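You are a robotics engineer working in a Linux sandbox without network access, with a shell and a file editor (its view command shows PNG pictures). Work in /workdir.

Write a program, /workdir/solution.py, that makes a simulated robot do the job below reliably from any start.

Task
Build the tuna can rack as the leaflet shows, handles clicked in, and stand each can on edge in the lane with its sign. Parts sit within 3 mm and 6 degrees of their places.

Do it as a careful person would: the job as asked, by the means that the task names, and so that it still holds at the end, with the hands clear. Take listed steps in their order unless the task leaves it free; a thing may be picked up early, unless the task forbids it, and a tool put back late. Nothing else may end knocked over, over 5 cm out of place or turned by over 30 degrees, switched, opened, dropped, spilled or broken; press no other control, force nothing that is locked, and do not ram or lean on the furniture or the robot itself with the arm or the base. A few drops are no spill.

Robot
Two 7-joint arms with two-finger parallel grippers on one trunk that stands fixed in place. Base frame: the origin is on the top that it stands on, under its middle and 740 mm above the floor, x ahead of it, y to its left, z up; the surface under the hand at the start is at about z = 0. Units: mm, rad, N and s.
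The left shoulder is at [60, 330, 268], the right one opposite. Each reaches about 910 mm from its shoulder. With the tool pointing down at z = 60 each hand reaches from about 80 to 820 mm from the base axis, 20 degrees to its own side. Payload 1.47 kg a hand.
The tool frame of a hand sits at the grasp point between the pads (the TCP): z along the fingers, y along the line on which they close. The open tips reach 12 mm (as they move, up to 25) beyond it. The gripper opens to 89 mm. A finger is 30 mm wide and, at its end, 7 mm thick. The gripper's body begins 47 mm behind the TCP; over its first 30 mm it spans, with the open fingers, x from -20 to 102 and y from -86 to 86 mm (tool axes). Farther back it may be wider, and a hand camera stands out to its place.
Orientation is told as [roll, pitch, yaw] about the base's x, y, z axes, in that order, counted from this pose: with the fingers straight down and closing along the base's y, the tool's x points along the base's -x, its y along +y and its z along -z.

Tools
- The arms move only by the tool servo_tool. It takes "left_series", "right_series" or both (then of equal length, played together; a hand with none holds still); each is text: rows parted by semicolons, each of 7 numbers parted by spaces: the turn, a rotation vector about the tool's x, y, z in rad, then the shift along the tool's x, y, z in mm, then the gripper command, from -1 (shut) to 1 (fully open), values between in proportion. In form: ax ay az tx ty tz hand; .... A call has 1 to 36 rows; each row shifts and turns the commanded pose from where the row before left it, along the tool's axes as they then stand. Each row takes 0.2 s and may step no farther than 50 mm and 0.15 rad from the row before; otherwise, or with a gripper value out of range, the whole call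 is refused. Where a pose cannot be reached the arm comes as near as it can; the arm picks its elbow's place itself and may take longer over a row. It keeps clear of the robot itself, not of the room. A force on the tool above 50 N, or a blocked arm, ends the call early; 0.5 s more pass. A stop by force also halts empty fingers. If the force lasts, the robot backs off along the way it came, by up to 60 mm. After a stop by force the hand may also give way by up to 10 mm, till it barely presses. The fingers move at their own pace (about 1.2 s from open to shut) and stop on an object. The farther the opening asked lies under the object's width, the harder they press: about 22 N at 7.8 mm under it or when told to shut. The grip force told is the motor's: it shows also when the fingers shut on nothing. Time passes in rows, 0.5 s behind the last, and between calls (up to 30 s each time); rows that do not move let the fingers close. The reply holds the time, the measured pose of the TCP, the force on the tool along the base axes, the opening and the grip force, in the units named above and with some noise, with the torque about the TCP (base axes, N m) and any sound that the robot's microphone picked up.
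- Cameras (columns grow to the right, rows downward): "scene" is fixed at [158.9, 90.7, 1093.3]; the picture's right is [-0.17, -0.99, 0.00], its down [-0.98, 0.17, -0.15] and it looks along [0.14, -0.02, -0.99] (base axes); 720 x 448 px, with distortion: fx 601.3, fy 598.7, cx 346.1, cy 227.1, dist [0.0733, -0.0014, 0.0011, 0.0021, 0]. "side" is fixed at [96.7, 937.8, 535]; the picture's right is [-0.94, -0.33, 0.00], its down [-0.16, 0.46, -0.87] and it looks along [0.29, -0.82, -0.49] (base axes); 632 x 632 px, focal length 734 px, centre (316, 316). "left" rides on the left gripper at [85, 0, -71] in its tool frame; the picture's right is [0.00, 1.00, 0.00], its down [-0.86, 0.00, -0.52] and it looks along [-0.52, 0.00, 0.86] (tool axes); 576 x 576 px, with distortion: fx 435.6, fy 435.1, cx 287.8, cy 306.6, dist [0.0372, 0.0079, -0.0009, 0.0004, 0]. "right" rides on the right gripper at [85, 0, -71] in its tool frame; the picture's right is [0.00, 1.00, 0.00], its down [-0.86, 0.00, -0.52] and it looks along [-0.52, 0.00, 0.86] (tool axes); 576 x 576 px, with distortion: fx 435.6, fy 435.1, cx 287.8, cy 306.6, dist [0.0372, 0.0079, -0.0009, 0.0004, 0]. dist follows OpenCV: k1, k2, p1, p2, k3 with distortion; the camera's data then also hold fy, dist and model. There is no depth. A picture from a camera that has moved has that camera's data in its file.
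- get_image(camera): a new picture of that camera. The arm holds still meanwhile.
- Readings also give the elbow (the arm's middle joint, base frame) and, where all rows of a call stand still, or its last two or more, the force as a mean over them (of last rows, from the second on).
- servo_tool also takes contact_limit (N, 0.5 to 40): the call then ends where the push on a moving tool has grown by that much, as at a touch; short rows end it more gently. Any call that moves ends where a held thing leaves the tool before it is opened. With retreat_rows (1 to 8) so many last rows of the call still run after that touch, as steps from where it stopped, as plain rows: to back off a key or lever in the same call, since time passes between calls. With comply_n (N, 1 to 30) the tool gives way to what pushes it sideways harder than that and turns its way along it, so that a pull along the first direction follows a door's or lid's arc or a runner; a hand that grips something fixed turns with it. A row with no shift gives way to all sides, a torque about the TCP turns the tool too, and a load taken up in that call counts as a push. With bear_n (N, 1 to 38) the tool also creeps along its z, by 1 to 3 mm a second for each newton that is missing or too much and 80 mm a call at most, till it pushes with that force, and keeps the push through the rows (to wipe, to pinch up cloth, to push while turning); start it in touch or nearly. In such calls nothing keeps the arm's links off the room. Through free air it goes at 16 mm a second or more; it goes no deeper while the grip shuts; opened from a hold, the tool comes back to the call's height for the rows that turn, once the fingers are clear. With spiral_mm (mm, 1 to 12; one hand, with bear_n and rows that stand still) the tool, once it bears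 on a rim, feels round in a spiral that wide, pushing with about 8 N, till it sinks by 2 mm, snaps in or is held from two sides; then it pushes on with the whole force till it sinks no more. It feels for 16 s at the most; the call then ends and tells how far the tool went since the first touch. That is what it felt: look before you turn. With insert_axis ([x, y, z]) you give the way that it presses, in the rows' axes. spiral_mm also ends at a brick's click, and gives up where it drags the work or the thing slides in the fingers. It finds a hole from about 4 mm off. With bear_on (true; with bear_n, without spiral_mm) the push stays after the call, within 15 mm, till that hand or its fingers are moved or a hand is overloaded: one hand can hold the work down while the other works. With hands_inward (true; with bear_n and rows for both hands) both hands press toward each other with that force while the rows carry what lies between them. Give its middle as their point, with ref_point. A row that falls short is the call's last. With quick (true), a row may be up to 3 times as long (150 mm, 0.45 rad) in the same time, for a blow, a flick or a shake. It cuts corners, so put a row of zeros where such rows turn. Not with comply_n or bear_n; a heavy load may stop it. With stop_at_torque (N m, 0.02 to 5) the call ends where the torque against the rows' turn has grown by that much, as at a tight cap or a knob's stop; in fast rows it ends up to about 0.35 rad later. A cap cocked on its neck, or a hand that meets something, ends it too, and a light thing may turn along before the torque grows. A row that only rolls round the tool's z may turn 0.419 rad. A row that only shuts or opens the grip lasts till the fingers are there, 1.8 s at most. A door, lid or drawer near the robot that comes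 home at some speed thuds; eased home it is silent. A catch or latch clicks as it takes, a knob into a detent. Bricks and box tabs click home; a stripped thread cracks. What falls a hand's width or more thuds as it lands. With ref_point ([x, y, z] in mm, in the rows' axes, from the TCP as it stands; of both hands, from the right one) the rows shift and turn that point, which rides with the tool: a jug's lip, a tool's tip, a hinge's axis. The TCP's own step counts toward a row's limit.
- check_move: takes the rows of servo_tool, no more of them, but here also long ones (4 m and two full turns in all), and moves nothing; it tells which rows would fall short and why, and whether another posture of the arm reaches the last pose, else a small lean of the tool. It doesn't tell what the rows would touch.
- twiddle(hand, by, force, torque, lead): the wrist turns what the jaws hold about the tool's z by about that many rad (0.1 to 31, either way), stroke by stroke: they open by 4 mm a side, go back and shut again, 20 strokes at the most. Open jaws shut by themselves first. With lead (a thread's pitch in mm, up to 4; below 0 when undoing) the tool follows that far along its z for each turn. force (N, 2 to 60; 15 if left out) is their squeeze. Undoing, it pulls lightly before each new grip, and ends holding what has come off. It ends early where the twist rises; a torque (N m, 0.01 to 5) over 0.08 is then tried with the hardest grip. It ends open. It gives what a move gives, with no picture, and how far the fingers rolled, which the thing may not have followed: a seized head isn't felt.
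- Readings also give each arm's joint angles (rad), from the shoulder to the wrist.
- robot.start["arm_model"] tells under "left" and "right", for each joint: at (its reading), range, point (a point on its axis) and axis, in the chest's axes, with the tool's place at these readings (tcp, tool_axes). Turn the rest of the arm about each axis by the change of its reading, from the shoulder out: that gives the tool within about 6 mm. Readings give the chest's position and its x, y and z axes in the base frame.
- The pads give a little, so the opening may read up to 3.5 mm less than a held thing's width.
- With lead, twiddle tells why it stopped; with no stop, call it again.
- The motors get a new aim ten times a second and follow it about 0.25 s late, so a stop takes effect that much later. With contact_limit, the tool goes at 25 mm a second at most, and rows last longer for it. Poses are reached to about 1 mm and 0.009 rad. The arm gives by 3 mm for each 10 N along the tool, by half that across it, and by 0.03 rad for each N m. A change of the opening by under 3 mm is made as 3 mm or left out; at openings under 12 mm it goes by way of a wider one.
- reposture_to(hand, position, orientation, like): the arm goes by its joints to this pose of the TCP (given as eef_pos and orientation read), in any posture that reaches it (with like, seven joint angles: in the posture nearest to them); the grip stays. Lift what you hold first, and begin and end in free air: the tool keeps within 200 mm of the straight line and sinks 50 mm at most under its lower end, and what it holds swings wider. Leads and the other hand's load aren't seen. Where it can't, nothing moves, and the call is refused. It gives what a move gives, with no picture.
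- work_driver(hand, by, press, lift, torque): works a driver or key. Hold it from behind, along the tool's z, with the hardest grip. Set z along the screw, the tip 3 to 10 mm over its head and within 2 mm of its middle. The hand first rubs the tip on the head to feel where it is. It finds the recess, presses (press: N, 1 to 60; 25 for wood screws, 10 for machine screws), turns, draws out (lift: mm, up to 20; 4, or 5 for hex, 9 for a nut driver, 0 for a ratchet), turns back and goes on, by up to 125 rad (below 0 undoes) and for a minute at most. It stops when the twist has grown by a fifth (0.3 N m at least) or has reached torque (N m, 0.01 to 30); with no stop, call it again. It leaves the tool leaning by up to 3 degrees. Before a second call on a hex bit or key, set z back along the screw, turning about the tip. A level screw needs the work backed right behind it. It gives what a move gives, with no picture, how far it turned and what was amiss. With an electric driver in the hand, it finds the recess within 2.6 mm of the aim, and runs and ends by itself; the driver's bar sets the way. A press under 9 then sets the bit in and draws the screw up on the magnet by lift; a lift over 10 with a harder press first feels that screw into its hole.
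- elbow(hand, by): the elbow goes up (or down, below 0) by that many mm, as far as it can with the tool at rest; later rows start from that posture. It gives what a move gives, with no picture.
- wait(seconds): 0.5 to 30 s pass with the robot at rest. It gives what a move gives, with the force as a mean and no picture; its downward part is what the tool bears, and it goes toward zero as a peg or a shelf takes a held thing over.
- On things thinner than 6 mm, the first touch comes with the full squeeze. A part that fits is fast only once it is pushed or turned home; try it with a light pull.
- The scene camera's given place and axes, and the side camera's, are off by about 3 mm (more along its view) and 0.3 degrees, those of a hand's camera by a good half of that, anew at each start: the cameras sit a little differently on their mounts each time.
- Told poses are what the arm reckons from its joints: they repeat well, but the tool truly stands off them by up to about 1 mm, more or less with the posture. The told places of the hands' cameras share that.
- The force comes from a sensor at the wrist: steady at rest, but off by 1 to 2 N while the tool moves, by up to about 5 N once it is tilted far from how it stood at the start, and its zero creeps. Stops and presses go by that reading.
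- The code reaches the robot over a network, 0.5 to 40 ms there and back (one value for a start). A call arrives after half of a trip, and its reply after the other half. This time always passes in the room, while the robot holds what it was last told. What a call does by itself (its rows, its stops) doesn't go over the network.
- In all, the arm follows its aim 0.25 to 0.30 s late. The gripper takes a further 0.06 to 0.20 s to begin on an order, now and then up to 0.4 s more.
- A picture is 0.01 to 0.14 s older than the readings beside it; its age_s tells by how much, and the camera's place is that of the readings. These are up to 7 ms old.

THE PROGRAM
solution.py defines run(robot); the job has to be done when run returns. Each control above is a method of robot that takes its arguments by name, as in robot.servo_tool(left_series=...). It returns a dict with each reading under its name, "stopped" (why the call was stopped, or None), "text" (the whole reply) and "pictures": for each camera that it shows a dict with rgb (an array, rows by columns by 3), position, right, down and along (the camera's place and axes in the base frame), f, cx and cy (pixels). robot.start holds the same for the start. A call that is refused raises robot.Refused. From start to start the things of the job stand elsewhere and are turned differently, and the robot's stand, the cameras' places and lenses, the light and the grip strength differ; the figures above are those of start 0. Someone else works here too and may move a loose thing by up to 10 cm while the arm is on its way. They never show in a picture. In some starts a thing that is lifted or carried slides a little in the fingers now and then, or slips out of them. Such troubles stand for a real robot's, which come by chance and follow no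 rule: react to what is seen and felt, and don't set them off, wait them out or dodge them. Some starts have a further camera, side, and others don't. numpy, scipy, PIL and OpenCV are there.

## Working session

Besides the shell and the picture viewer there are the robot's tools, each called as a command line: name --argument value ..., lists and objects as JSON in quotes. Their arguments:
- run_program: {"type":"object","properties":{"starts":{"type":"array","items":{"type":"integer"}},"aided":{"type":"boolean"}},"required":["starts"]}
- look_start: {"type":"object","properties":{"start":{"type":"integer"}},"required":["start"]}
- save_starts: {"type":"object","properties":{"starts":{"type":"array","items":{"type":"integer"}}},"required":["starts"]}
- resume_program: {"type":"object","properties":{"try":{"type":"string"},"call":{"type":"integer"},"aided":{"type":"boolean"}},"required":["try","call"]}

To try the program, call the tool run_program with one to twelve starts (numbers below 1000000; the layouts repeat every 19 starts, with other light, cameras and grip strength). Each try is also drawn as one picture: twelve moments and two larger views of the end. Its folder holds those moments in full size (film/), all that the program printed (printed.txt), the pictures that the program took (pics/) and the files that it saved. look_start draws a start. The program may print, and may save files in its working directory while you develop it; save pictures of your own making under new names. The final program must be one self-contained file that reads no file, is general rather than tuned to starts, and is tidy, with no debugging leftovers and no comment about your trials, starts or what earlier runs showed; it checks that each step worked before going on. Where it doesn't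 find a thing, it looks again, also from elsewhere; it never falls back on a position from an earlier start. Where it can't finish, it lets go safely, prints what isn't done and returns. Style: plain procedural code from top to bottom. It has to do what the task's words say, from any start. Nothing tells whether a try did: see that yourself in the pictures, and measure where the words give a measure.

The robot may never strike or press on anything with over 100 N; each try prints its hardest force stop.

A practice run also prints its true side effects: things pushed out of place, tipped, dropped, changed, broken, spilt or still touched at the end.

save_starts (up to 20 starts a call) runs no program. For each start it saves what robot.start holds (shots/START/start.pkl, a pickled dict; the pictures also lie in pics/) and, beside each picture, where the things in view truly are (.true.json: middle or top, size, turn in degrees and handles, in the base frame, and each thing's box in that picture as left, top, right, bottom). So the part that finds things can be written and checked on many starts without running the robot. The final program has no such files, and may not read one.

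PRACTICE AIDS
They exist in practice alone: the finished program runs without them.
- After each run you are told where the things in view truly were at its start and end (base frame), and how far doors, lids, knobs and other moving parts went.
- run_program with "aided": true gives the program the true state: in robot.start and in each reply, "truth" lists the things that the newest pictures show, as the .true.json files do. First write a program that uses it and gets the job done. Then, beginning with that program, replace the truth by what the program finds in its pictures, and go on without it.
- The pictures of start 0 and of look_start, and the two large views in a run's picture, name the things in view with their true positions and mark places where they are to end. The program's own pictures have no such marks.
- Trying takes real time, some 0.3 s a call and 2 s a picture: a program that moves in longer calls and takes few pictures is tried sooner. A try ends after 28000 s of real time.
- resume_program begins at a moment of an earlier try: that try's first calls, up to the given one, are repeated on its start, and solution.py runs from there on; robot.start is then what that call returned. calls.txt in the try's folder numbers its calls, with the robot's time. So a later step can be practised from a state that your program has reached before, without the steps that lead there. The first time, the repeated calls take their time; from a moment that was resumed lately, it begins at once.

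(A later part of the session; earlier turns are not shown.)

View /workdir/tmp/m0.png

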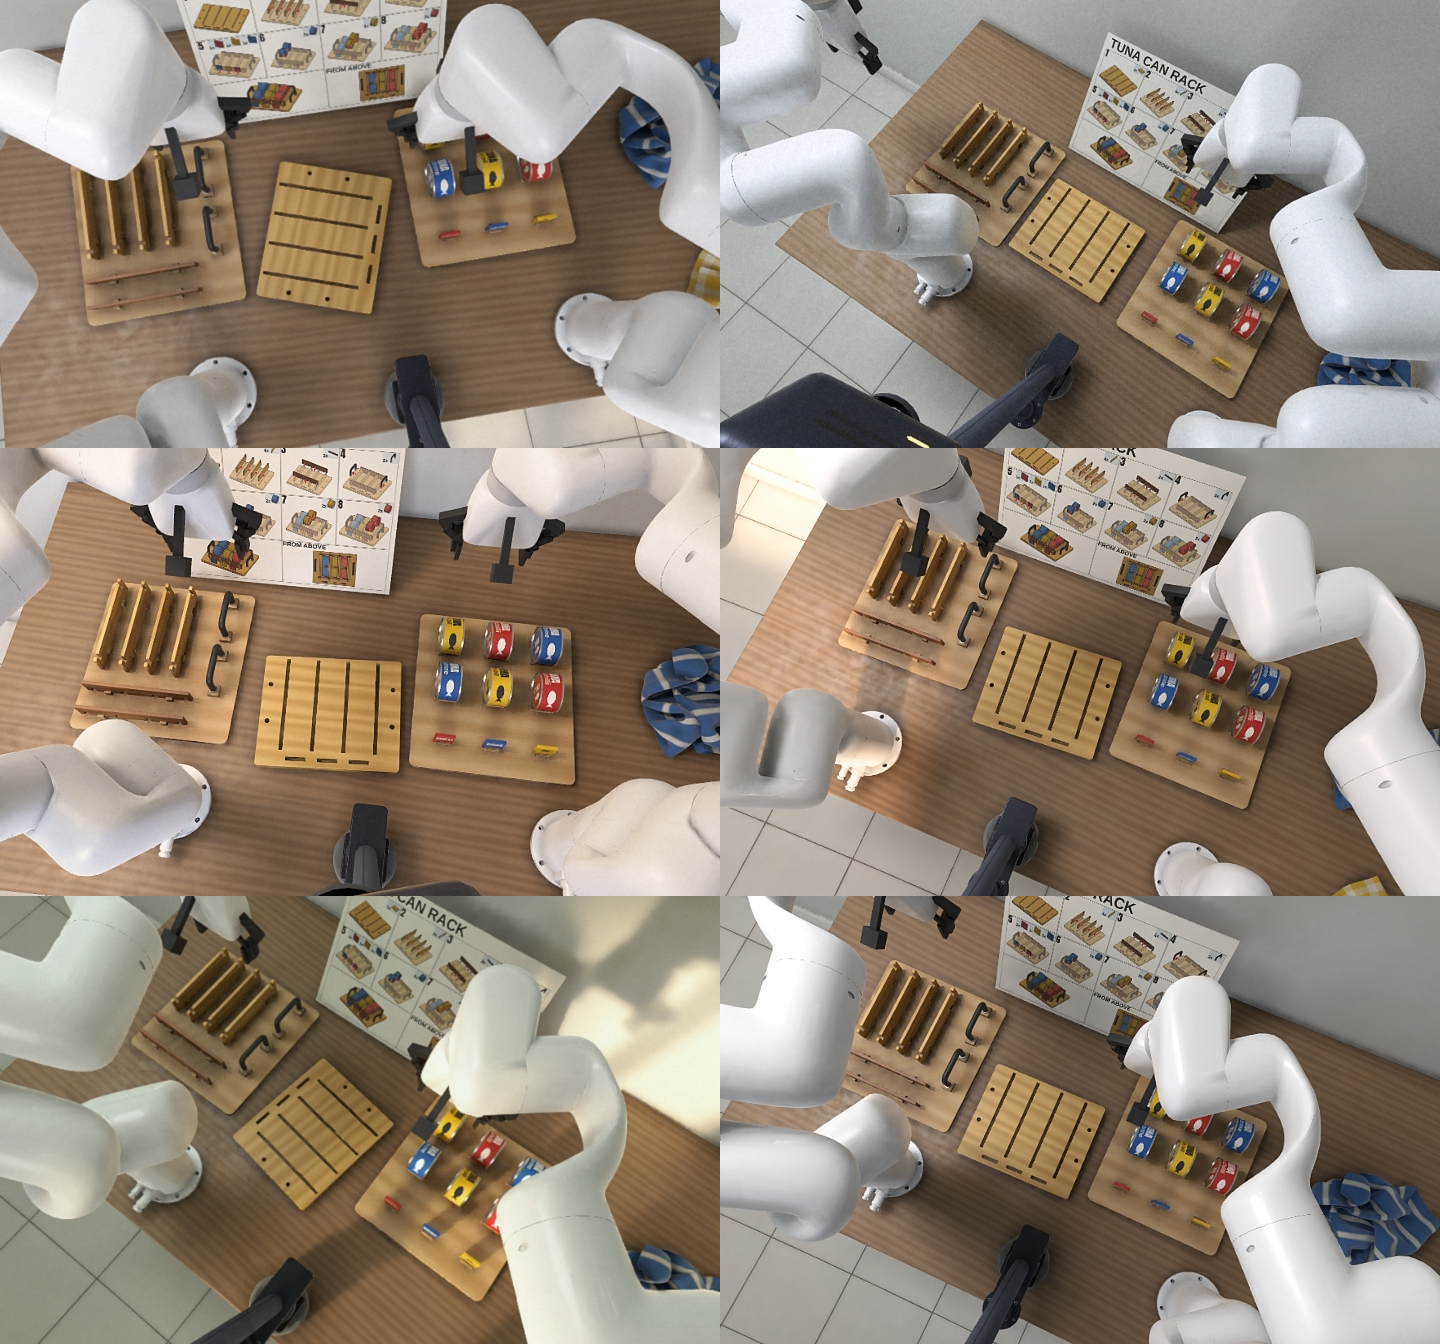

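View /workdir/tmp/m6.png

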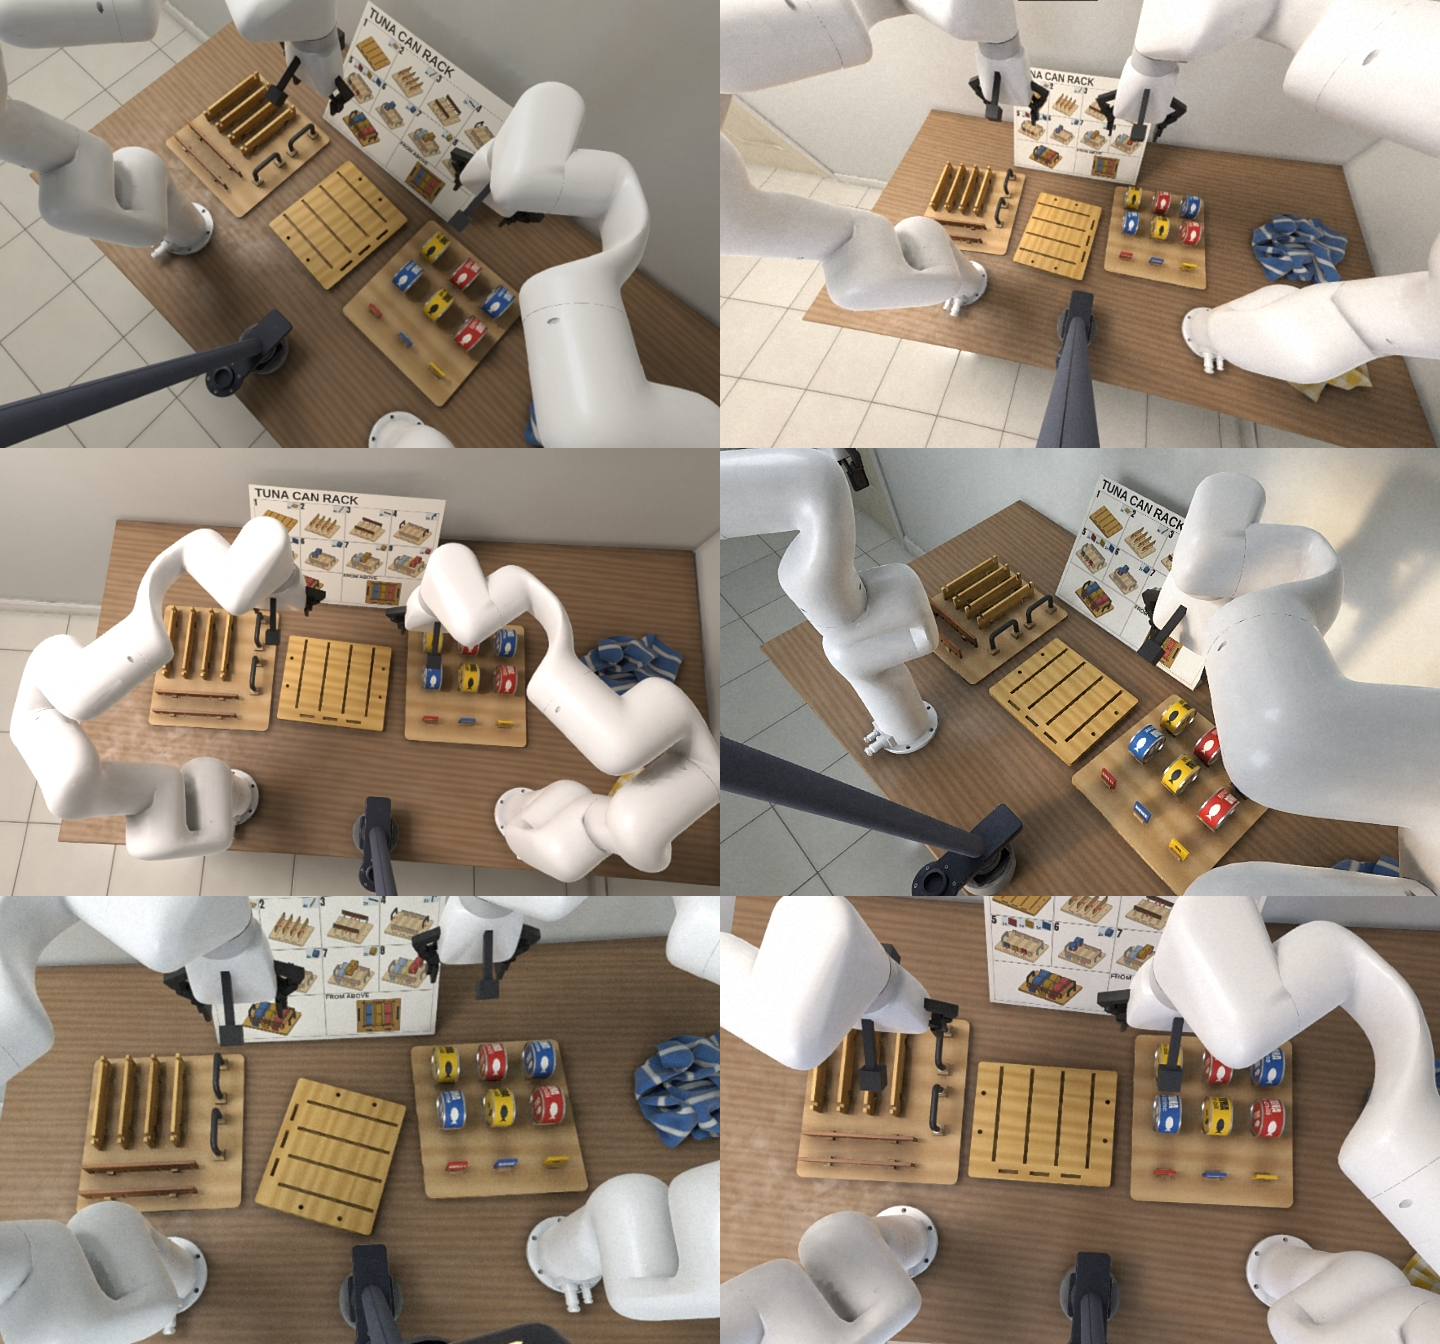

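View /workdir/tmp/m12.png

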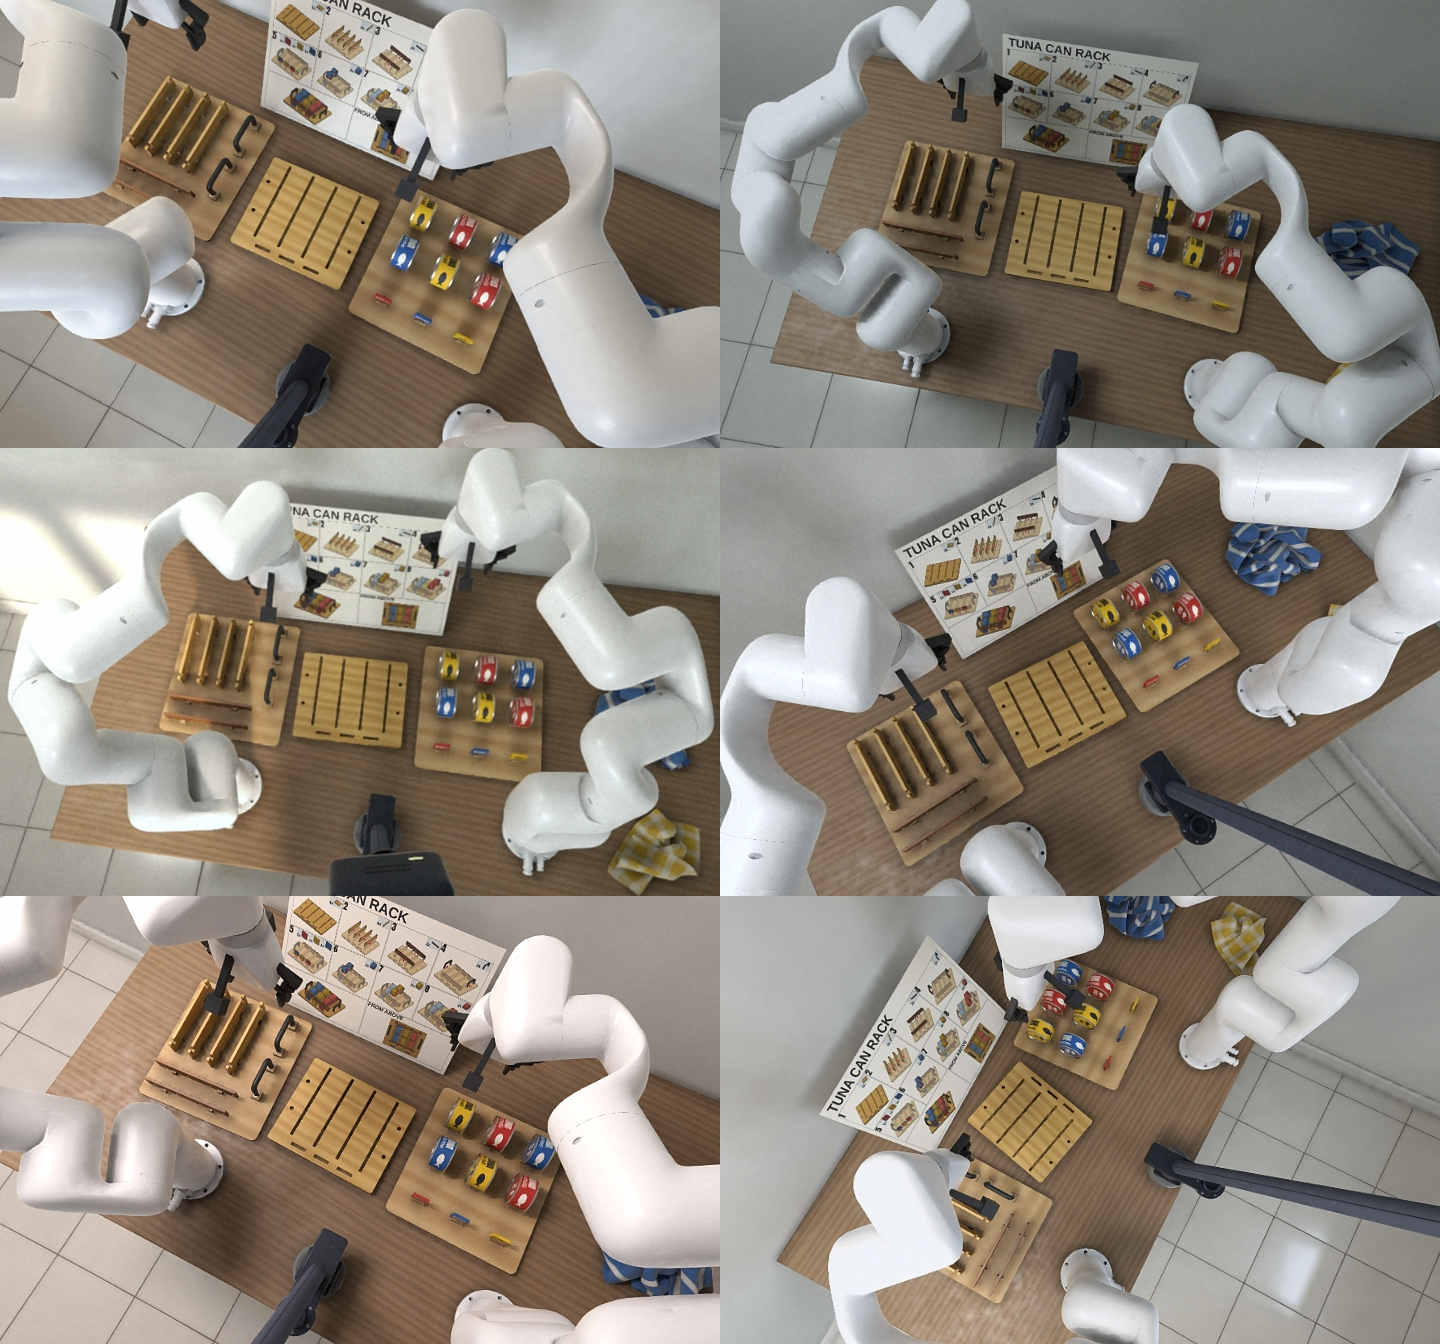

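```bash
cd /workdir; python3 - <<'E'
import json,glob
for s in range(19):
    T={}
    for f in glob.glob(f'shots/{s}/pics/*.true.json'):
        for t in json.load(open(f))['things']:
            T[(t['name'],tuple(t['centre']))]=t
    def g(n): return [(*t['centre'][:2],t['yaw']) for k,t in sorted(T.items()) if t['name']==n]
    print(s,g('can rack base'),g('cross rail')[:1],g('brine sign'),g('chilli sign'),g('oil tuna can'), set(t['name'] for t in T.values())-{'can rack base','cross rail','lane panel','brine sign','oil sign','chilli sign','oil tuna can','brine tuna can','chilli tuna can'})
E
```

```text
0 [(302.0, 104.0, -19.0)] [(245.0, 430.0, -90.0)] [(265.0, -200.0, -90.0)] [(265.0, -115.0, -90.0)] [(366.0, -200.0, -180.0), (456.0, -115.0, 180.0)] set()
1 [(288.0, 117.0, -90.0)] [(195.0, 430.0, -90.0)] [(215.0, -200.0, -90.0)] [(215.0, -115.0, -90.0)] [(316.0, -200.0, -180.0), (406.0, -115.0, -180.0)] set()
2 [(246.0, 87.0, -86.0)] [(195.0, 430.0, -90.0)] [(215.0, -200.0, -90.0)] [(215.0, -115.0, -90.0)] [(316.0, -200.0, -180.0), (406.0, -115.0, 180.0)] set()
3 [(286.0, 46.0, -86.0)] [(248.0, 373.0, -88.0)] [(265.0, -250.0, -90.0)] [(265.0, -165.0, -90.0)] [(366.0, -250.0, -180.0), (456.0, -165.0, 180.0)] set()
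4 [(293.0, 156.0, 171.0)] [(245.0, 480.0, -90.0)] [(265.0, -141.0, -90.0)] [(264.0, -56.0, -90.0)] [(366.0, -140.0, -180.0), (455.0, -55.0, -180.0)] set()
5 [(246.0, 101.0, -89.0)] [(195.0, 430.0, -90.0)] [(215.0, -200.0, -90.0)] [(215.0, -115.0, -90.0)] [(316.0, -200.0, -180.0), (406.0, -115.0, 180.0)] set()
6 [(312.0, 84.0, -5.0)] [(193.0, 426.0, -92.0)] [(217.0, -202.0, -91.0)] [(218.0, -117.0, -91.0)] [(318.0, -203.0, 179.0), (409.0, -119.0, 179.0)] set()
7 [(260.0, 100.0, -5.0)] [(178.0, 414.0, -87.0)] [(220.0, -188.0, -90.0)] [(220.0, -103.0, -90.0)] [(321.0, -187.0, -180.0), (411.0, -102.0, -180.0)] set()
8 [(342.0, 111.0, -94.0)] [(245.0, 430.0, -90.0)] [(265.0, -200.0, -90.0)] [(265.0, -115.0, -90.0)] [(366.0, -200.0, -180.0), (456.0, -115.0, -180.0)] set()
9 [(335.0, 152.0, -90.0)] [(245.0, 480.0, -90.0)] [(252.0, -135.0, -94.0)] [(257.0, -50.0, -94.0)] [(353.0, -141.0, 176.0), (448.0, -61.0, 176.0)] set()
10 [(257.0, 49.0, 160.0)] [(199.0, 382.0, -91.0)] [(215.0, -250.0, -90.0)] [(215.0, -165.0, -90.0)] [(316.0, -250.0, -180.0), (406.0, -165.0, -180.0)] set()
11 [(285.0, 100.0, -90.0)] [(192.0, 413.0, -89.0)] [(216.0, -201.0, -88.0)] [(213.0, -116.0, -88.0)] [(316.0, -197.0, -178.0), (404.0, -110.0, -178.0)] set()
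12 [(295.0, 150.0, -88.0)] [(195.0, 480.0, -90.0)] [(215.0, -150.0, -90.0)] [(215.0, -65.0, -90.0)] [(316.0, -150.0, -180.0), (406.0, -65.0, -180.0)] set()
13 [(335.0, 50.0, -90.0)] [(250.0, 383.0, -92.0)] [(250.0, -236.0, -95.0)] [(258.0, -152.0, -95.0)] [(350.0, -246.0, 175.0), (448.0, -170.0, 175.0)] set()
14 [(298.0, 98.0, -88.0)] [(193.0, 418.0, -90.0)] [(212.0, -204.0, -89.0)] [(210.0, -119.0, -89.0)] [(313.0, -202.0, -179.0), (401.0, -116.0, -179.0)] set()
15 [(289.0, 88.0, -94.0)] [(187.0, 418.0, -89.0)] [(211.0, -201.0, -91.0)] [(212.0, -116.0, -91.0)] [(312.0, -201.0, 179.0), (403.0, -117.0, 179.0)] set()
16 [(287.0, 98.0, -92.0)] [(186.0, 416.0, -87.0)] [(215.0, -200.0, -90.0)] [(215.0, -115.0, -90.0)] [(316.0, -200.0, -180.0), (406.0, -115.0, -180.0)] set()
17 [(366.0, 60.0, -12.0)] [(245.0, 380.0, -90.0)] [(264.0, -250.0, -87.0)] [(259.0, -165.0, -87.0)] [(365.0, -245.0, -177.0), (450.0, -155.0, -177.0)] set()
18 [(243.0, 104.0, 92.0)] [(196.0, 433.0, -92.0)] [(215.0, -200.0, -90.0)] [(215.0, -115.0, -90.0)] [(316.0, -200.0, -180.0), (406.0, -115.0, 180.0)] set()
```

look_start --start 1

```text
time_s: 0.0
left_eef_pos: [292.3, 656.7, 279.2]
left_orientation: [0.002, -0.002, 0.0]
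left_wrist_force: [0.0, 0.0, 0.0]
left_ft_torque: [0.0, 0.0, 0.0]
left_gripper_width: 88.7
left_finger_force: 0.1
left_joint angles: [-0.607, -0.274, -0.309, 2.162, -0.087, 1.239, 2.265]
left_elbow: [25.0, 325.1, 564.0]
right_eef_pos: [456.9, -75.6, 259.8]
right_orientation: [0.002, -0.002, 0.002]
right_wrist_force: [0.0, 0.0, 0.0]
right_ft_torque: [0.0, 0.0, 0.0]
right_gripper_width: 88.7
right_finger_force: 0.1
right_joint angles: [0.473, -0.014, 0.096, 1.965, 0.002, 1.189, -2.573]
right_elbow: [100.0, -304.1, 562.0]
chest position: [-0.1, -0.2, 268.1]
chest axes: [[1.0, 0.0004, 0.0], [-0.0004, 1.0, 0.0], [0.0, 0.0, 1.0]]
pictures: runs/002_start1/pics/000_scene.png, runs/002_start1/pics/000_right.png, runs/002_start1/pics/000_left.png, runs/002_start1/pics/000_side.png
```

```bash
cd /workdir; cat > tmp/mont2.py <<'E'
import pickle,numpy as np,cv2
ims=[pickle.load(open(f'shots/{s}/start.pkl','rb'))['pictures']['side']['rgb'] for s in range(19)]
for k in range(0,19,6):
    sub=ims[k:k+6]
    while len(sub)<6: sub.append(np.zeros_like(ims[0]))
    sub=[cv2.resize(i,(632,632)) for i in sub]
    m=np.vstack([np.hstack(sub[i:i+3]) for i in (0,3)])
    cv2.imwrite(f'tmp/s{k}.png',m[...,::-1])
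E
python3 tmp/mont2.py
```

```text
(no output)
```

View /workdir/tmp/s0.png

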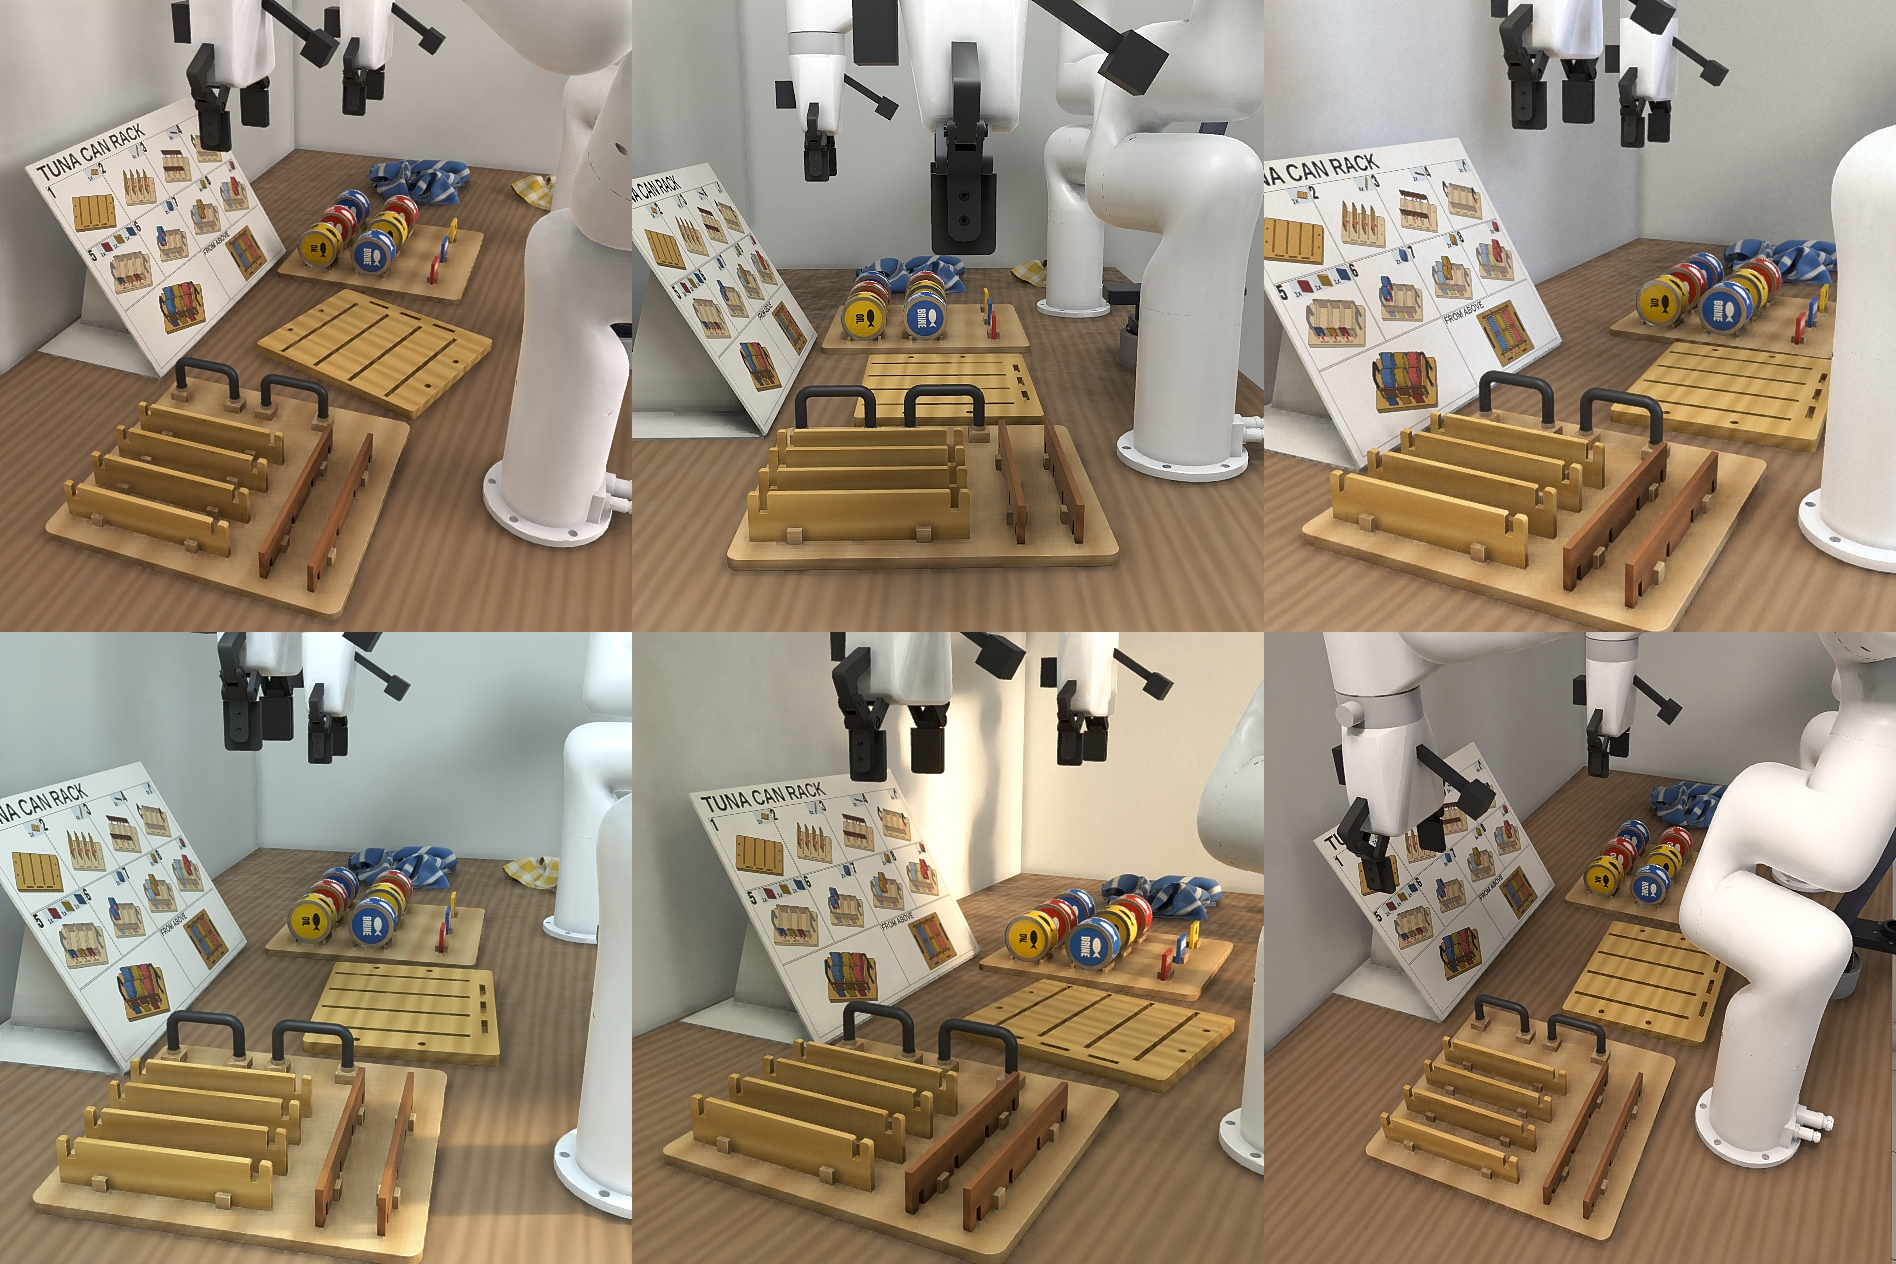

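```bash
cd /workdir; cat > lib0.py <<'E'
import numpy as np, cv2, time, pickle
from scipy.spatial.transform import Rotation as Rot
R0=np.diag([-1.,1.,-1.])
S={}
def rot(rpy): return Rot.from_euler('xyz',rpy).as_matrix()@R0
def pose(h):
    r=S['r']; return np.array(r[h+'_eef_pos'],float), rot(r[h+'_orientation'])
def rows(p,R,p1,R1,g,step=45,turn=0.14,n=None):
    rv=Rot.from_matrix(R.T@R1).as_rotvec()
    n=n or max(1,int(np.ceil(max(np.linalg.norm(p1-p)/step,np.linalg.norm(rv)/turn))))
    out=[]
    for i in range(n):
        Ri=R@Rot.from_rotvec(rv*i/n).as_matrix()
        out.append([*(rv/n),*(Ri.T@(p1-p)/n),g])
    return out
def txt(rs): return '; '.join(' '.join(f'{v:.5f}' for v in r) for r in rs)
def go(robot,h,p1,rpy,g=1,**k):
    p,R=pose(h)
    R1=rot(rpy) if np.size(rpy)==3 else rpy
    kk={a:k.pop(a) for a in ('step','turn','n') if a in k}
    rs=rows(p,R,np.array(p1,float),R1,g,**kk)
    for i in range(0,len(rs),36):
        t=time.time()
        S['r']=robot.servo_tool(**{h+'_series':txt(rs[i:i+36])},**k)
    r=S['r']
    print(h,'go',np.round(p1,1),'->',r[h+'_eef_pos'],r[h+'_orientation'],'F',r[h+'_wrist_force'],'w',r[h+'_gripper_width'],r[h+'_finger_force'],r['stopped'],'t',r['time_s'],'J',r[h+'_joint angles'],list(r.get('pictures',{})),round(time.time()-t,2))
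    return r
def pic(robot,c,name):
    r=robot.get_image(camera=c)
    p=r['pictures'][c]
    pickle.dump((p,{k:v for k,v in r.items() if k!='pictures'}),open(name+'.pkl','wb'))
    cv2.imwrite(name+'.png',p['rgb'][...,::-1])
    return r
E
cat > ex1.py <<'E'
def run(robot):
    S['r']=robot.start
    print([a for a in dir(robot) if not a.startswith('_')])
    r=go(robot,'right',[380,-300,300],[0,0,0])
    print(r['text']); print(r.keys())
    r=go(robot,'left',[520,200,250],[0,-0.35,0]); r=pic(robot,'left','leaf1'); print(r['text'],r.keys())
    go(robot,'left',[560,200,250],[0,-0.2,0]); pic(robot,'left','leaf2')
    go(robot,'left',[560,80,250],[0,-0.2,0]); pic(robot,'left','leaf3')
    go(robot,'left',[540,200,170],[0,-0.2,0]); pic(robot,'left','leaf4')
    go(robot,'left',[540,60,170],[0,-0.2,0]); pic(robot,'left','leaf5')
    go(robot,'left',[330,117,230],[0,0.5,0]); pic(robot,'left','base1')
    go(robot,'left',[330,117,130],[0,0.0,0]); pic(robot,'left','base2')
    go(robot,'left',[350,400,200],[0,0.3,0]); pic(robot,'left','tray1')
    go(robot,'left',[380,300,110],[0,0.0,0]); pic(robot,'left','tray2')
    go(robot,'left',[380,300,110],[0,0.0,1.0]); pic(robot,'left','tray3')
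    go(robot,'left',[250,430,110],[0,0.0,0.0]); pic(robot,'left','tray4')
    go(robot,'right',[330,-200,230],[0,0.3,0]); pic(robot,'right','cans1')
    go(robot,'right',[250,-200,110],[0,0.,0]); pic(robot,'right','cans2')
    pic(robot,'scene','scene1')
E
cat lib0.py ex1.py > solution.py
```

```text
(no output)
```

run_program --starts '[1]' --aided true

```text
start 1: the program ran to its end; ended at 27 s after 28 calls; force stops 0; side effects: none; picture: runs/003_start1/film.png
truly, at the start (base frame, mm): can rack base middle [288.0, 117.0, 7.0], turned -90.0 degrees; lane panel middle [365.0, 510.0, 30.0], turned 0.0 degrees; lane panel middle [365.0, 465.0, 30.0], turned 0.0 degrees; lane panel middle [365.0, 420.0, 30.0], turned 0.0 degrees; lane panel middle [365.0, 375.0, 30.0], turned 0.0 degrees; cross rail middle [240.0, 430.0, 27.0], turned -90.0 degrees; cross rail middle [195.0, 430.0, 27.0], turned -90.0 degrees; brine sign middle [215.0, -200.0, 28.0], turned -90.0 degrees; brine tuna can middle [406.0, -285.0, 43.0], turned -180.0 degrees; brine tuna can middle [316.0, -115.0, 43.0], turned -180.0 degrees; oil sign middle [215.0, -285.0, 28.0], turned -90.0 degrees; oil tuna can middle [406.0, -115.0, 43.0], turned -180.0 degrees; oil tuna can middle [316.0, -200.0, 43.0], turned -180.0 degrees; chilli sign middle [215.0, -115.0, 28.0], turned -90.0 degrees; chilli tuna can middle [406.0, -200.0, 43.0], turned -180.0 degrees; chilli tuna can middle [316.0, -285.0, 43.0], turned -180.0 degrees
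truly, at the end (base frame, mm): can rack base middle [288.0, 117.0, 7.0], turned -90.0 degrees; lane panel middle [365.0, 510.0, 30.0], turned 0.0 degrees; lane panel middle [365.0, 465.0, 30.0], turned 0.0 degrees; lane panel middle [365.0, 420.0, 30.0], turned 0.0 degrees; lane panel middle [365.0, 375.0, 30.0], turned 0.0 degrees; cross rail middle [240.0, 430.0, 27.0], turned -90.0 degrees; cross rail middle [195.0, 430.0, 27.0], turned -90.0 degrees; brine sign middle [215.0, -200.0, 28.0], turned -90.0 degrees; brine tuna can middle [406.0, -285.0, 43.0], turned -180.0 degrees; brine tuna can middle [316.0, -115.0, 43.0], turned -180.0 degrees; oil sign middle [215.0, -285.0, 28.0], turned -90.0 degrees; oil tuna can middle [406.0, -115.0, 43.0], turned -180.0 degrees; oil tuna can middle [316.0, -200.0, 43.0], turned -180.0 degrees; chilli sign middle [215.0, -115.0, 28.0], turned -90.0 degrees; chilli tuna can middle [406.0, -200.0, 43.0], turned -180.0 degrees; chilli tuna can middle [316.0, -285.0, 43.0], turned -180.0 degrees
ght_gripper_width', 'right_finger_force', 'right_joint angles', 'right_elbow', "right joints allow a turn about the tool's z of", 'chest position', 'chest axes', 'truth', 'pictures'])
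left go [520 200 250] -> [520.0, 199.7, 250.2] [-0.002, -0.353, 0.002] F [-0.2, 0.7, -0.6] w 88.7 0.1 None t 6.4 J [-0.895, -0.496, 1.103, 2.292, 0.518, 0.787, 3.061] [] 3.34
taken dict_keys(['stopped', 'text', 'taken', 'truth', 'pictures'])
left go [560 200 250] -> [559.8, 200.4, 250.1] [0.0, -0.195, 0.0] F [-0.2, 0.2, -0.6] w 88.7 0.0 None t 7.6 J [-1.4, -0.429, 1.51, 2.005, 0.478, 1.009, 3.061] [] 1.16
left go [560  80 250] -> [560.3, 80.0, 250.0] [0.002, -0.199, 0.002] F [0.2, 0.1, 0.2] w 88.7 0.0 None t 8.9 J [-1.461, -0.859, 1.525, 1.778, 0.876, 1.272, 3.063] [] 1.06
left go [540 200 170] -> [541.3, 198.6, 169.8] [-0.002, -0.201, 0.0] F [-0.2, 0.4, -0.1] w 88.7 0.1 None t 11.1 J [-1.44, -0.819, 1.52, 2.154, 0.972, 1.031, 2.759] [] 1.63
left go [540  60 170] -> [539.2, 60.4, 169.3] [0.002, -0.201, 0.0] F [0.1, 0.4, -0.3] w 88.7 0.0 None t 12.5 J [-1.393, -0.92, 1.632, 1.934, 0.983, 1.107, 3.054] [] 1.35
left go [330 117 230] -> [330.3, 117.8, 230.5] [-0.002, 0.494, -0.005] F [0.5, -1.5, 1.2] w 88.7 0.0 None t 14.4 J [-1.248, -0.977, 1.279, 2.016, 0.81, 2.028, 2.911] [] 1.74
left go [330 117 130] -> [329.3, 116.7, 129.8] [0.004, 0.005, -0.003] F [0.1, -0.7, 0.1] w 88.7 0.0 None t 15.9 J [-0.798, -1.25, 1.265, 2.519, 1.136, 1.485, 2.934] [] 1.16
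left go [350 400 200] -> [349.2, 401.0, 198.7] [-0.009, 0.302, 0.004] F [0.6, -1.0, 0.6] w 88.7 0.0 None t 17.9 J [-1.491, -0.766, 1.089, 2.374, 0.49, 1.494, 2.395] [] 1.67
left go [380 300 110] -> [379.3, 299.7, 109.7] [0.007, -0.002, -0.003] F [0.2, -0.3, 0.0] w 88.7 0.0 None t 19.4 J [-1.162, -0.927, 1.25, 2.649, 0.977, 1.143, 2.492] [] 1.12
left go [380 300 110] -> [380.3, 301.9, 110.6] [0.0, 0.003, 0.871] F [0.1, -0.1, 0.1] w 88.7 0.0 None t 21.7 J [-1.583, -2.019, 1.157, 2.578, 1.48, 2.168, 3.06] [] 2.05
left go [250 430 110] -> [294.0, 386.7, 110.1] [-0.002, 0.0, 0.286] F [0.4, -0.3, -0.1] w 88.7 0.1 None t 23.3 J [-1.534, -1.777, 1.171, 2.843, 1.248, 1.885, 2.185] [] 1.73
right go [ 330 -200  230] -> [330.0, -201.2, 230.9] [-0.005, 0.302, -0.003] F [0.3, -0.4, -0.7] w 88.7 0.0 None t 25.4 J [0.424, -0.344, -0.054, 2.349, 0.089, 1.421, -2.789] [] 1.94
right go [ 250 -200  110] -> [250.1, -199.1, 109.6] [-0.002, 0.002, 0.0] F [-0.2, 0.0, -0.2] w 88.7 0.0 None t 26.9 J [0.49, -0.728, 0.138, 3.007, 0.12, 0.862, -2.627] [] 1.67
```

```bash
cd /workdir/runs/003_start1; ls . pics film; head -50 printed.txt | cut -c1-900; cat calls.txt | cut -c1-200
```

```text
.:
base1.pkl
base1.png
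base2.pkl
base2.png
calls.txt
cans1.pkl
cans1.png
cans2.pkl
cans2.png
film
film.png
leaf1.pkl
leaf1.png
leaf2.pkl
leaf2.png
leaf3.pkl
leaf3.png
leaf4.pkl
leaf4.png
leaf5.pkl
leaf5.png
pics
printed.txt
scene1.pkl
scene1.png
solution.py
tray1.pkl
tray1.png
tray2.pkl
tray2.png
tray3.pkl
tray3.png
tray4.pkl
tray4.png

film:
00_0s.png
01_6s.png
02_6s.png
03_13s.png
04_13s.png
05_18s.png
06_18s.png
07_23s.png
08_23s.png
09_27s.png
10_27s.png
11_27s.png

pics:
000_left.json
000_left.png
000_right.json
000_right.png
000_scene.json
000_scene.png
000_side.json
000_side.png
004_left.json
004_left.png
006_left.json
006_left.png
008_left.json
008_left.png
010_left.json
010_left.png
013_left.json
013_left.png
015_left.json
015_left.png
017_left.json
017_left.png
020_left.json
020_left.png
022_left.json
022_left.png
024_left.json
024_left.png
027_left.json
027_left.png
029_right.json
029_right.png
031_right.json
031_right.png
032_scene.json
032_scene.png
['Refused', 'start']
right go [ 380 -300  300] -> [380.1, -299.4, 300.2] [0.0, -0.002, 0.002] F [-0.6, 0.3, 0.0] w 88.7 0.2 None t 2.6 J [0.307, -0.552, -0.166, 2.332, -0.087, 1.353, -2.958] [] 2.5
time_s: 2.6
left_eef_pos: [292.3, 656.7, 279.1]
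left_orientation: [0.002, -0.002, 0.0]
left_wrist_force: [-0.2, 0.1, 0.0]
left_ft_torque: [-0.01, -0.02, 0.0]
left_gripper_width: 88.7
left_finger_force: 0.0
left_joint angles: [-0.607, -0.274, -0.309, 2.164, -0.087, 1.239, 2.265]
left_elbow: [25.0, 325.1, 564.0]
right_eef_pos: [380.1, -299.4, 300.2]
right_orientation: [0.0, -0.002, 0.002]
right_wrist_force: [-0.6, 0.3, 0.0]
right_ft_torque: [-0.04, -0.08, 0.0]
right_gripper_width: 88.7
right_finger_force: 0.2
right_joint angles: [0.307, -0.552, -0.166, 2.332, -0.087, 1.353, -2.958]
right_elbow: [-41.9, -371.2, 545.0]
right joints allow a turn about the tool's z of: [6.283, -1.396]
chest position: [-0.1, -0.2, 268.1]
chest axes: [[1.0, 0.0, 0.0], [0.0, 1.0, 0.0], [0.0, 0.0, 1.0]]
dict_keys(['stopped', 'text', 'time_s', 'left_eef_pos', 'left_orientation', 'left_wrist_force', 'left_ft_torque', 'left_gripper_width', 'left_finger_force', 'left_joint angles', 'left_elbow', 'right_eef_pos', 'right_orientation', 'right_wrist_force', 'right_ft_torque', 'right_gripper_width', 'right_finger_force', 'right_joint angles', 'right_elbow', "right joints allow a turn about the tool's z of", 'chest position', 'chest axes', 'truth', 'pictures'])
left go [520 200 250] -> [520.0, 199.7, 250.2] [-0.002, -0.353, 0.002] F [-0.2, 0.7, -0.6] w 88.7 0.1 None t 6.4 J [-0.895, -0.496, 1.103, 2.292, 0.518, 0.787, 3.061] [] 3.34
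taken dict_keys(['stopped', 'text', 'taken', 'truth', 'pictures'])
left go [560 200 250] -> [559.8, 200.4, 250.1] [0.0, -0.195, 0.0] F [-0.2, 0.2, -0.6] w 88.7 0.0 None t 7.6 J [-1.4, -0.429, 1.51, 2.005, 0.478, 1.009, 3.061] [] 1.16
left go [560  80 250] -> [560.3, 80.0, 250.0] [0.002, -0.199, 0.002] F [0.2, 0.1, 0.2] w 88.7 0.0 None t 8.9 J [-1.461, -0.859, 1.525, 1.778, 0.876, 1.272, 3.063] [] 1.06
left go [540 200 170] -> [541.3, 198.6, 169.8] [-0.002, -0.201, 0.0] F [-0.2, 0.4, -0.1] w 88.7 0.1 None t 11.1 J [-1.44, -0.819, 1.52, 2.154, 0.972, 1.031, 2.759] [] 1.63
left go [540  60 170] -> [539.2, 60.4, 169.3] [0.002, -0.201, 0.0] F [0.1, 0.4, -0.3] w 88.7 0.0 None t 12.5 J [-1.393, -0.92, 1.632, 1.934, 0.983, 1.107, 3.054] [] 1.35
left go [330 117 230] -> [330.3, 117.8, 230.5] [-0.002, 0.494, -0.005] F [0.5, -1.5, 1.2] w 88.7 0.0 None t 14.4 J [-1.248, -0.977, 1.279, 2.016, 0.81, 2.028, 2.911] [] 1.74
left go [330 117 130] -> [329.3, 116.7, 129.8] [0.004, 0.005, -0.003] F [0.1, -0.7, 0.1] w 88.7 0.0 None t 15.9 J [-0.798, -1.25, 1.265, 2.519, 1.136, 1.485, 2.934] [] 1.16
left go [350 400 200] -> [349.2, 401.0, 198.7] [-0.009, 0.302, 0.004] F [0.6, -1.0, 0.6] w 88.7 0.0 None t 17.9 J [-1.491, -0.766, 1.089, 2.374, 0.49, 1.494, 2.395] [] 1.67
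left go [380 300 110] -> [379.3, 299.7, 109.7] [0.007, -0.002, -0.003] F [0.2, -0.3, 0.0] w 88.7 0.0 None t 19.4 J [-1.162, -0.927, 1.25, 2.649, 0.977, 1.143, 2.492] [] 1.12
left go [380 300 110] -> [380.3, 301.9, 110.6] [0.0, 0.003, 0.871] F [0.1, -0.1, 0.1] w 88.7 0.0 None t 21.7 J [-1.583, -2.019, 1.157, 2.578, 1.48, 2.168, 3.06] [] 2.05
left go [250 430 110] -> [294.0, 386.7, 110.1] [-0.002, 0.0, 0.286] F [0.4, -0.3, -0.1] w 88.7 0.1 None t 23.3 J [-1.534, -1.777, 1.171, 2.843, 1.248, 1.885, 2.185] [] 1.73
right go [ 330 -200  230] -> [330.0, -201.2, 230.9] [-0.005, 0.302, -0.003] F [0.3, -0.4, -0.7] w 88.7 0.0 None t 25.4 J [0.424, -0.344, -0.054, 2.349, 0.089, 1.421, -2.789] [] 1.94
right go [ 250 -200  110] -> [250.1, -199.1, 109.6] [-0.002, 0.002, 0.0] F [-0.2, 0.0, -0.2] w 88.7 0.0 None t 26.9 J [0.49, -0.728, 0.138, 3.007, 0.12, 0.862, -2.627] [] 1.67
1 2.6 s servo_tool
2 6.4 s servo_tool
3 6.4 s get_image
4 7.6 s servo_tool
5 7.7 s get_image
6 8.9 s servo_tool
7 8.9 s get_image
8 11.1 s servo_tool
9 11.1 s get_image
10 12.5 s servo_tool
11 12.6 s get_image
12 14.4 s servo_tool
13 14.4 s get_image
14 15.9 s servo_tool
15 15.9 s get_image
16 17.9 s servo_tool
17 18.0 s get_image
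18 19.4 s servo_tool
19 19.4 s get_image
20 21.7 s servo_tool
21 21.7 s get_image
22 23.3 s servo_tool
23 23.4 s get_image
24 25.4 s servo_tool
25 25.4 s get_image
26 26.9 s servo_tool
27 27.0 s get_image
28 27.0 s get_image
```

View /workdir/runs/003_start1/film.png

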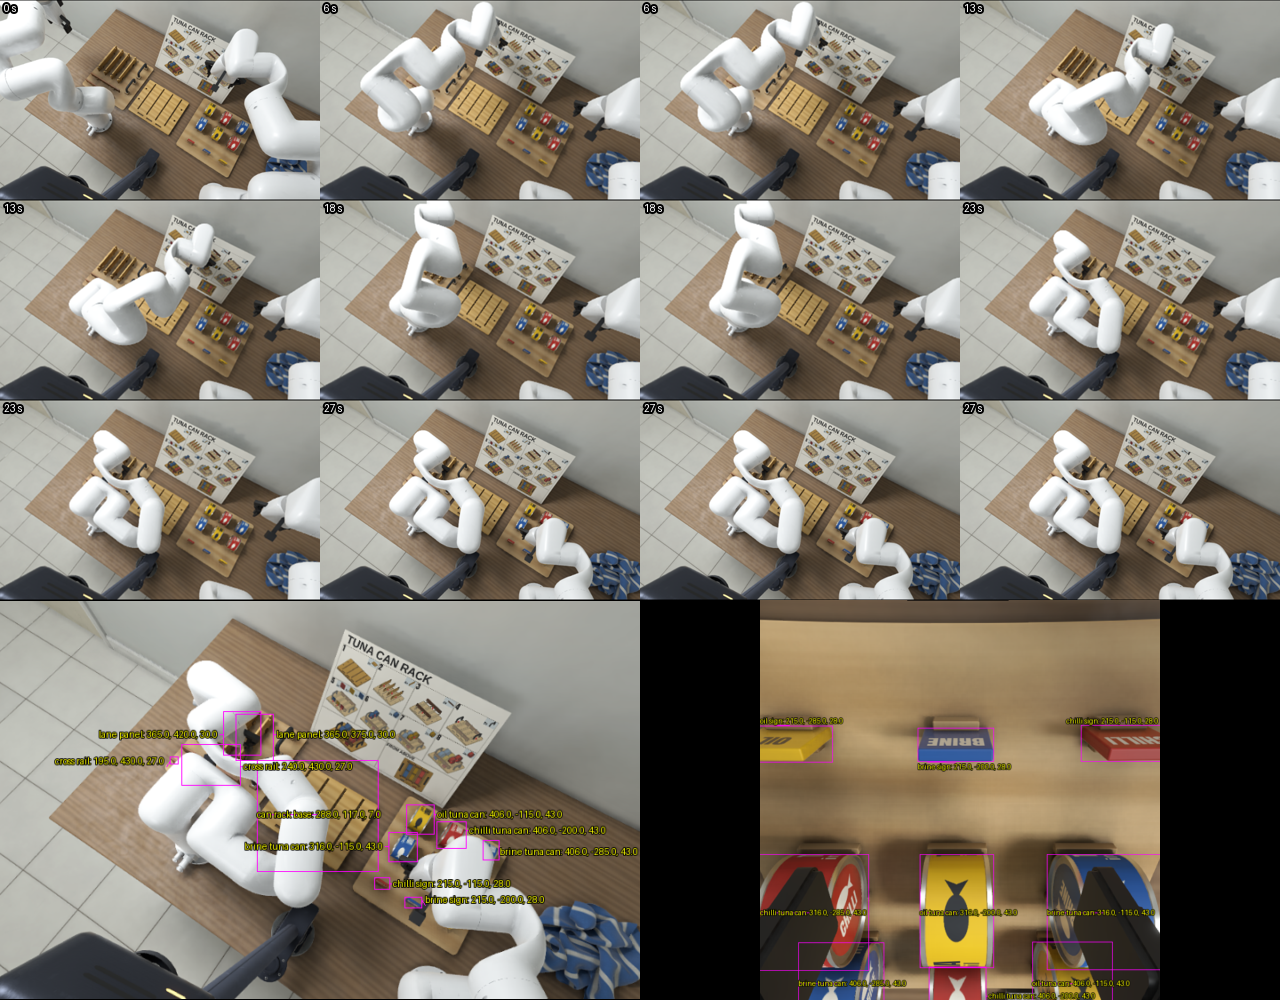

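```bash
cd /workdir/runs/003_start1; cat > /workdir/mont.py <<'E'
import sys,cv2,numpy as np
# mont.py out cols scale rot files...
out,cols,sc,rot=sys.argv[1],int(sys.argv[2]),float(sys.argv[3]),int(sys.argv[4])
ims=[cv2.imread(f) for f in sys.argv[5:]]
if rot: ims=[i[::-1,::-1] for i in ims]
ims=[cv2.resize(i,None,fx=sc,fy=sc,interpolation=cv2.INTER_CUBIC if sc>1 else cv2.INTER_AREA) for i in ims]
H=max(i.shape[0] for i in ims);W=max(i.shape[1] for i in ims)
ims=[np.pad(i,((0,H-i.shape[0]),(0,W-i.shape[1]),(0,0))) for i in ims]
while len(ims)%cols: ims.append(np.zeros_like(ims[0]))
cv2.imwrite(out,np.vstack([np.hstack(ims[i:i+cols]) for i in range(0,len(ims),cols)]))
E
python3 ../../mont.py ../../tmp/a.png 2 1.5 1 leaf2.png leaf3.png leaf4.png leaf5.png; python3 ../../mont.py ../../tmp/b.png 3 1.1 1 base1.png base2.png tray1.png tray2.png tray3.png tray4.png
```

```text
(no output)
```

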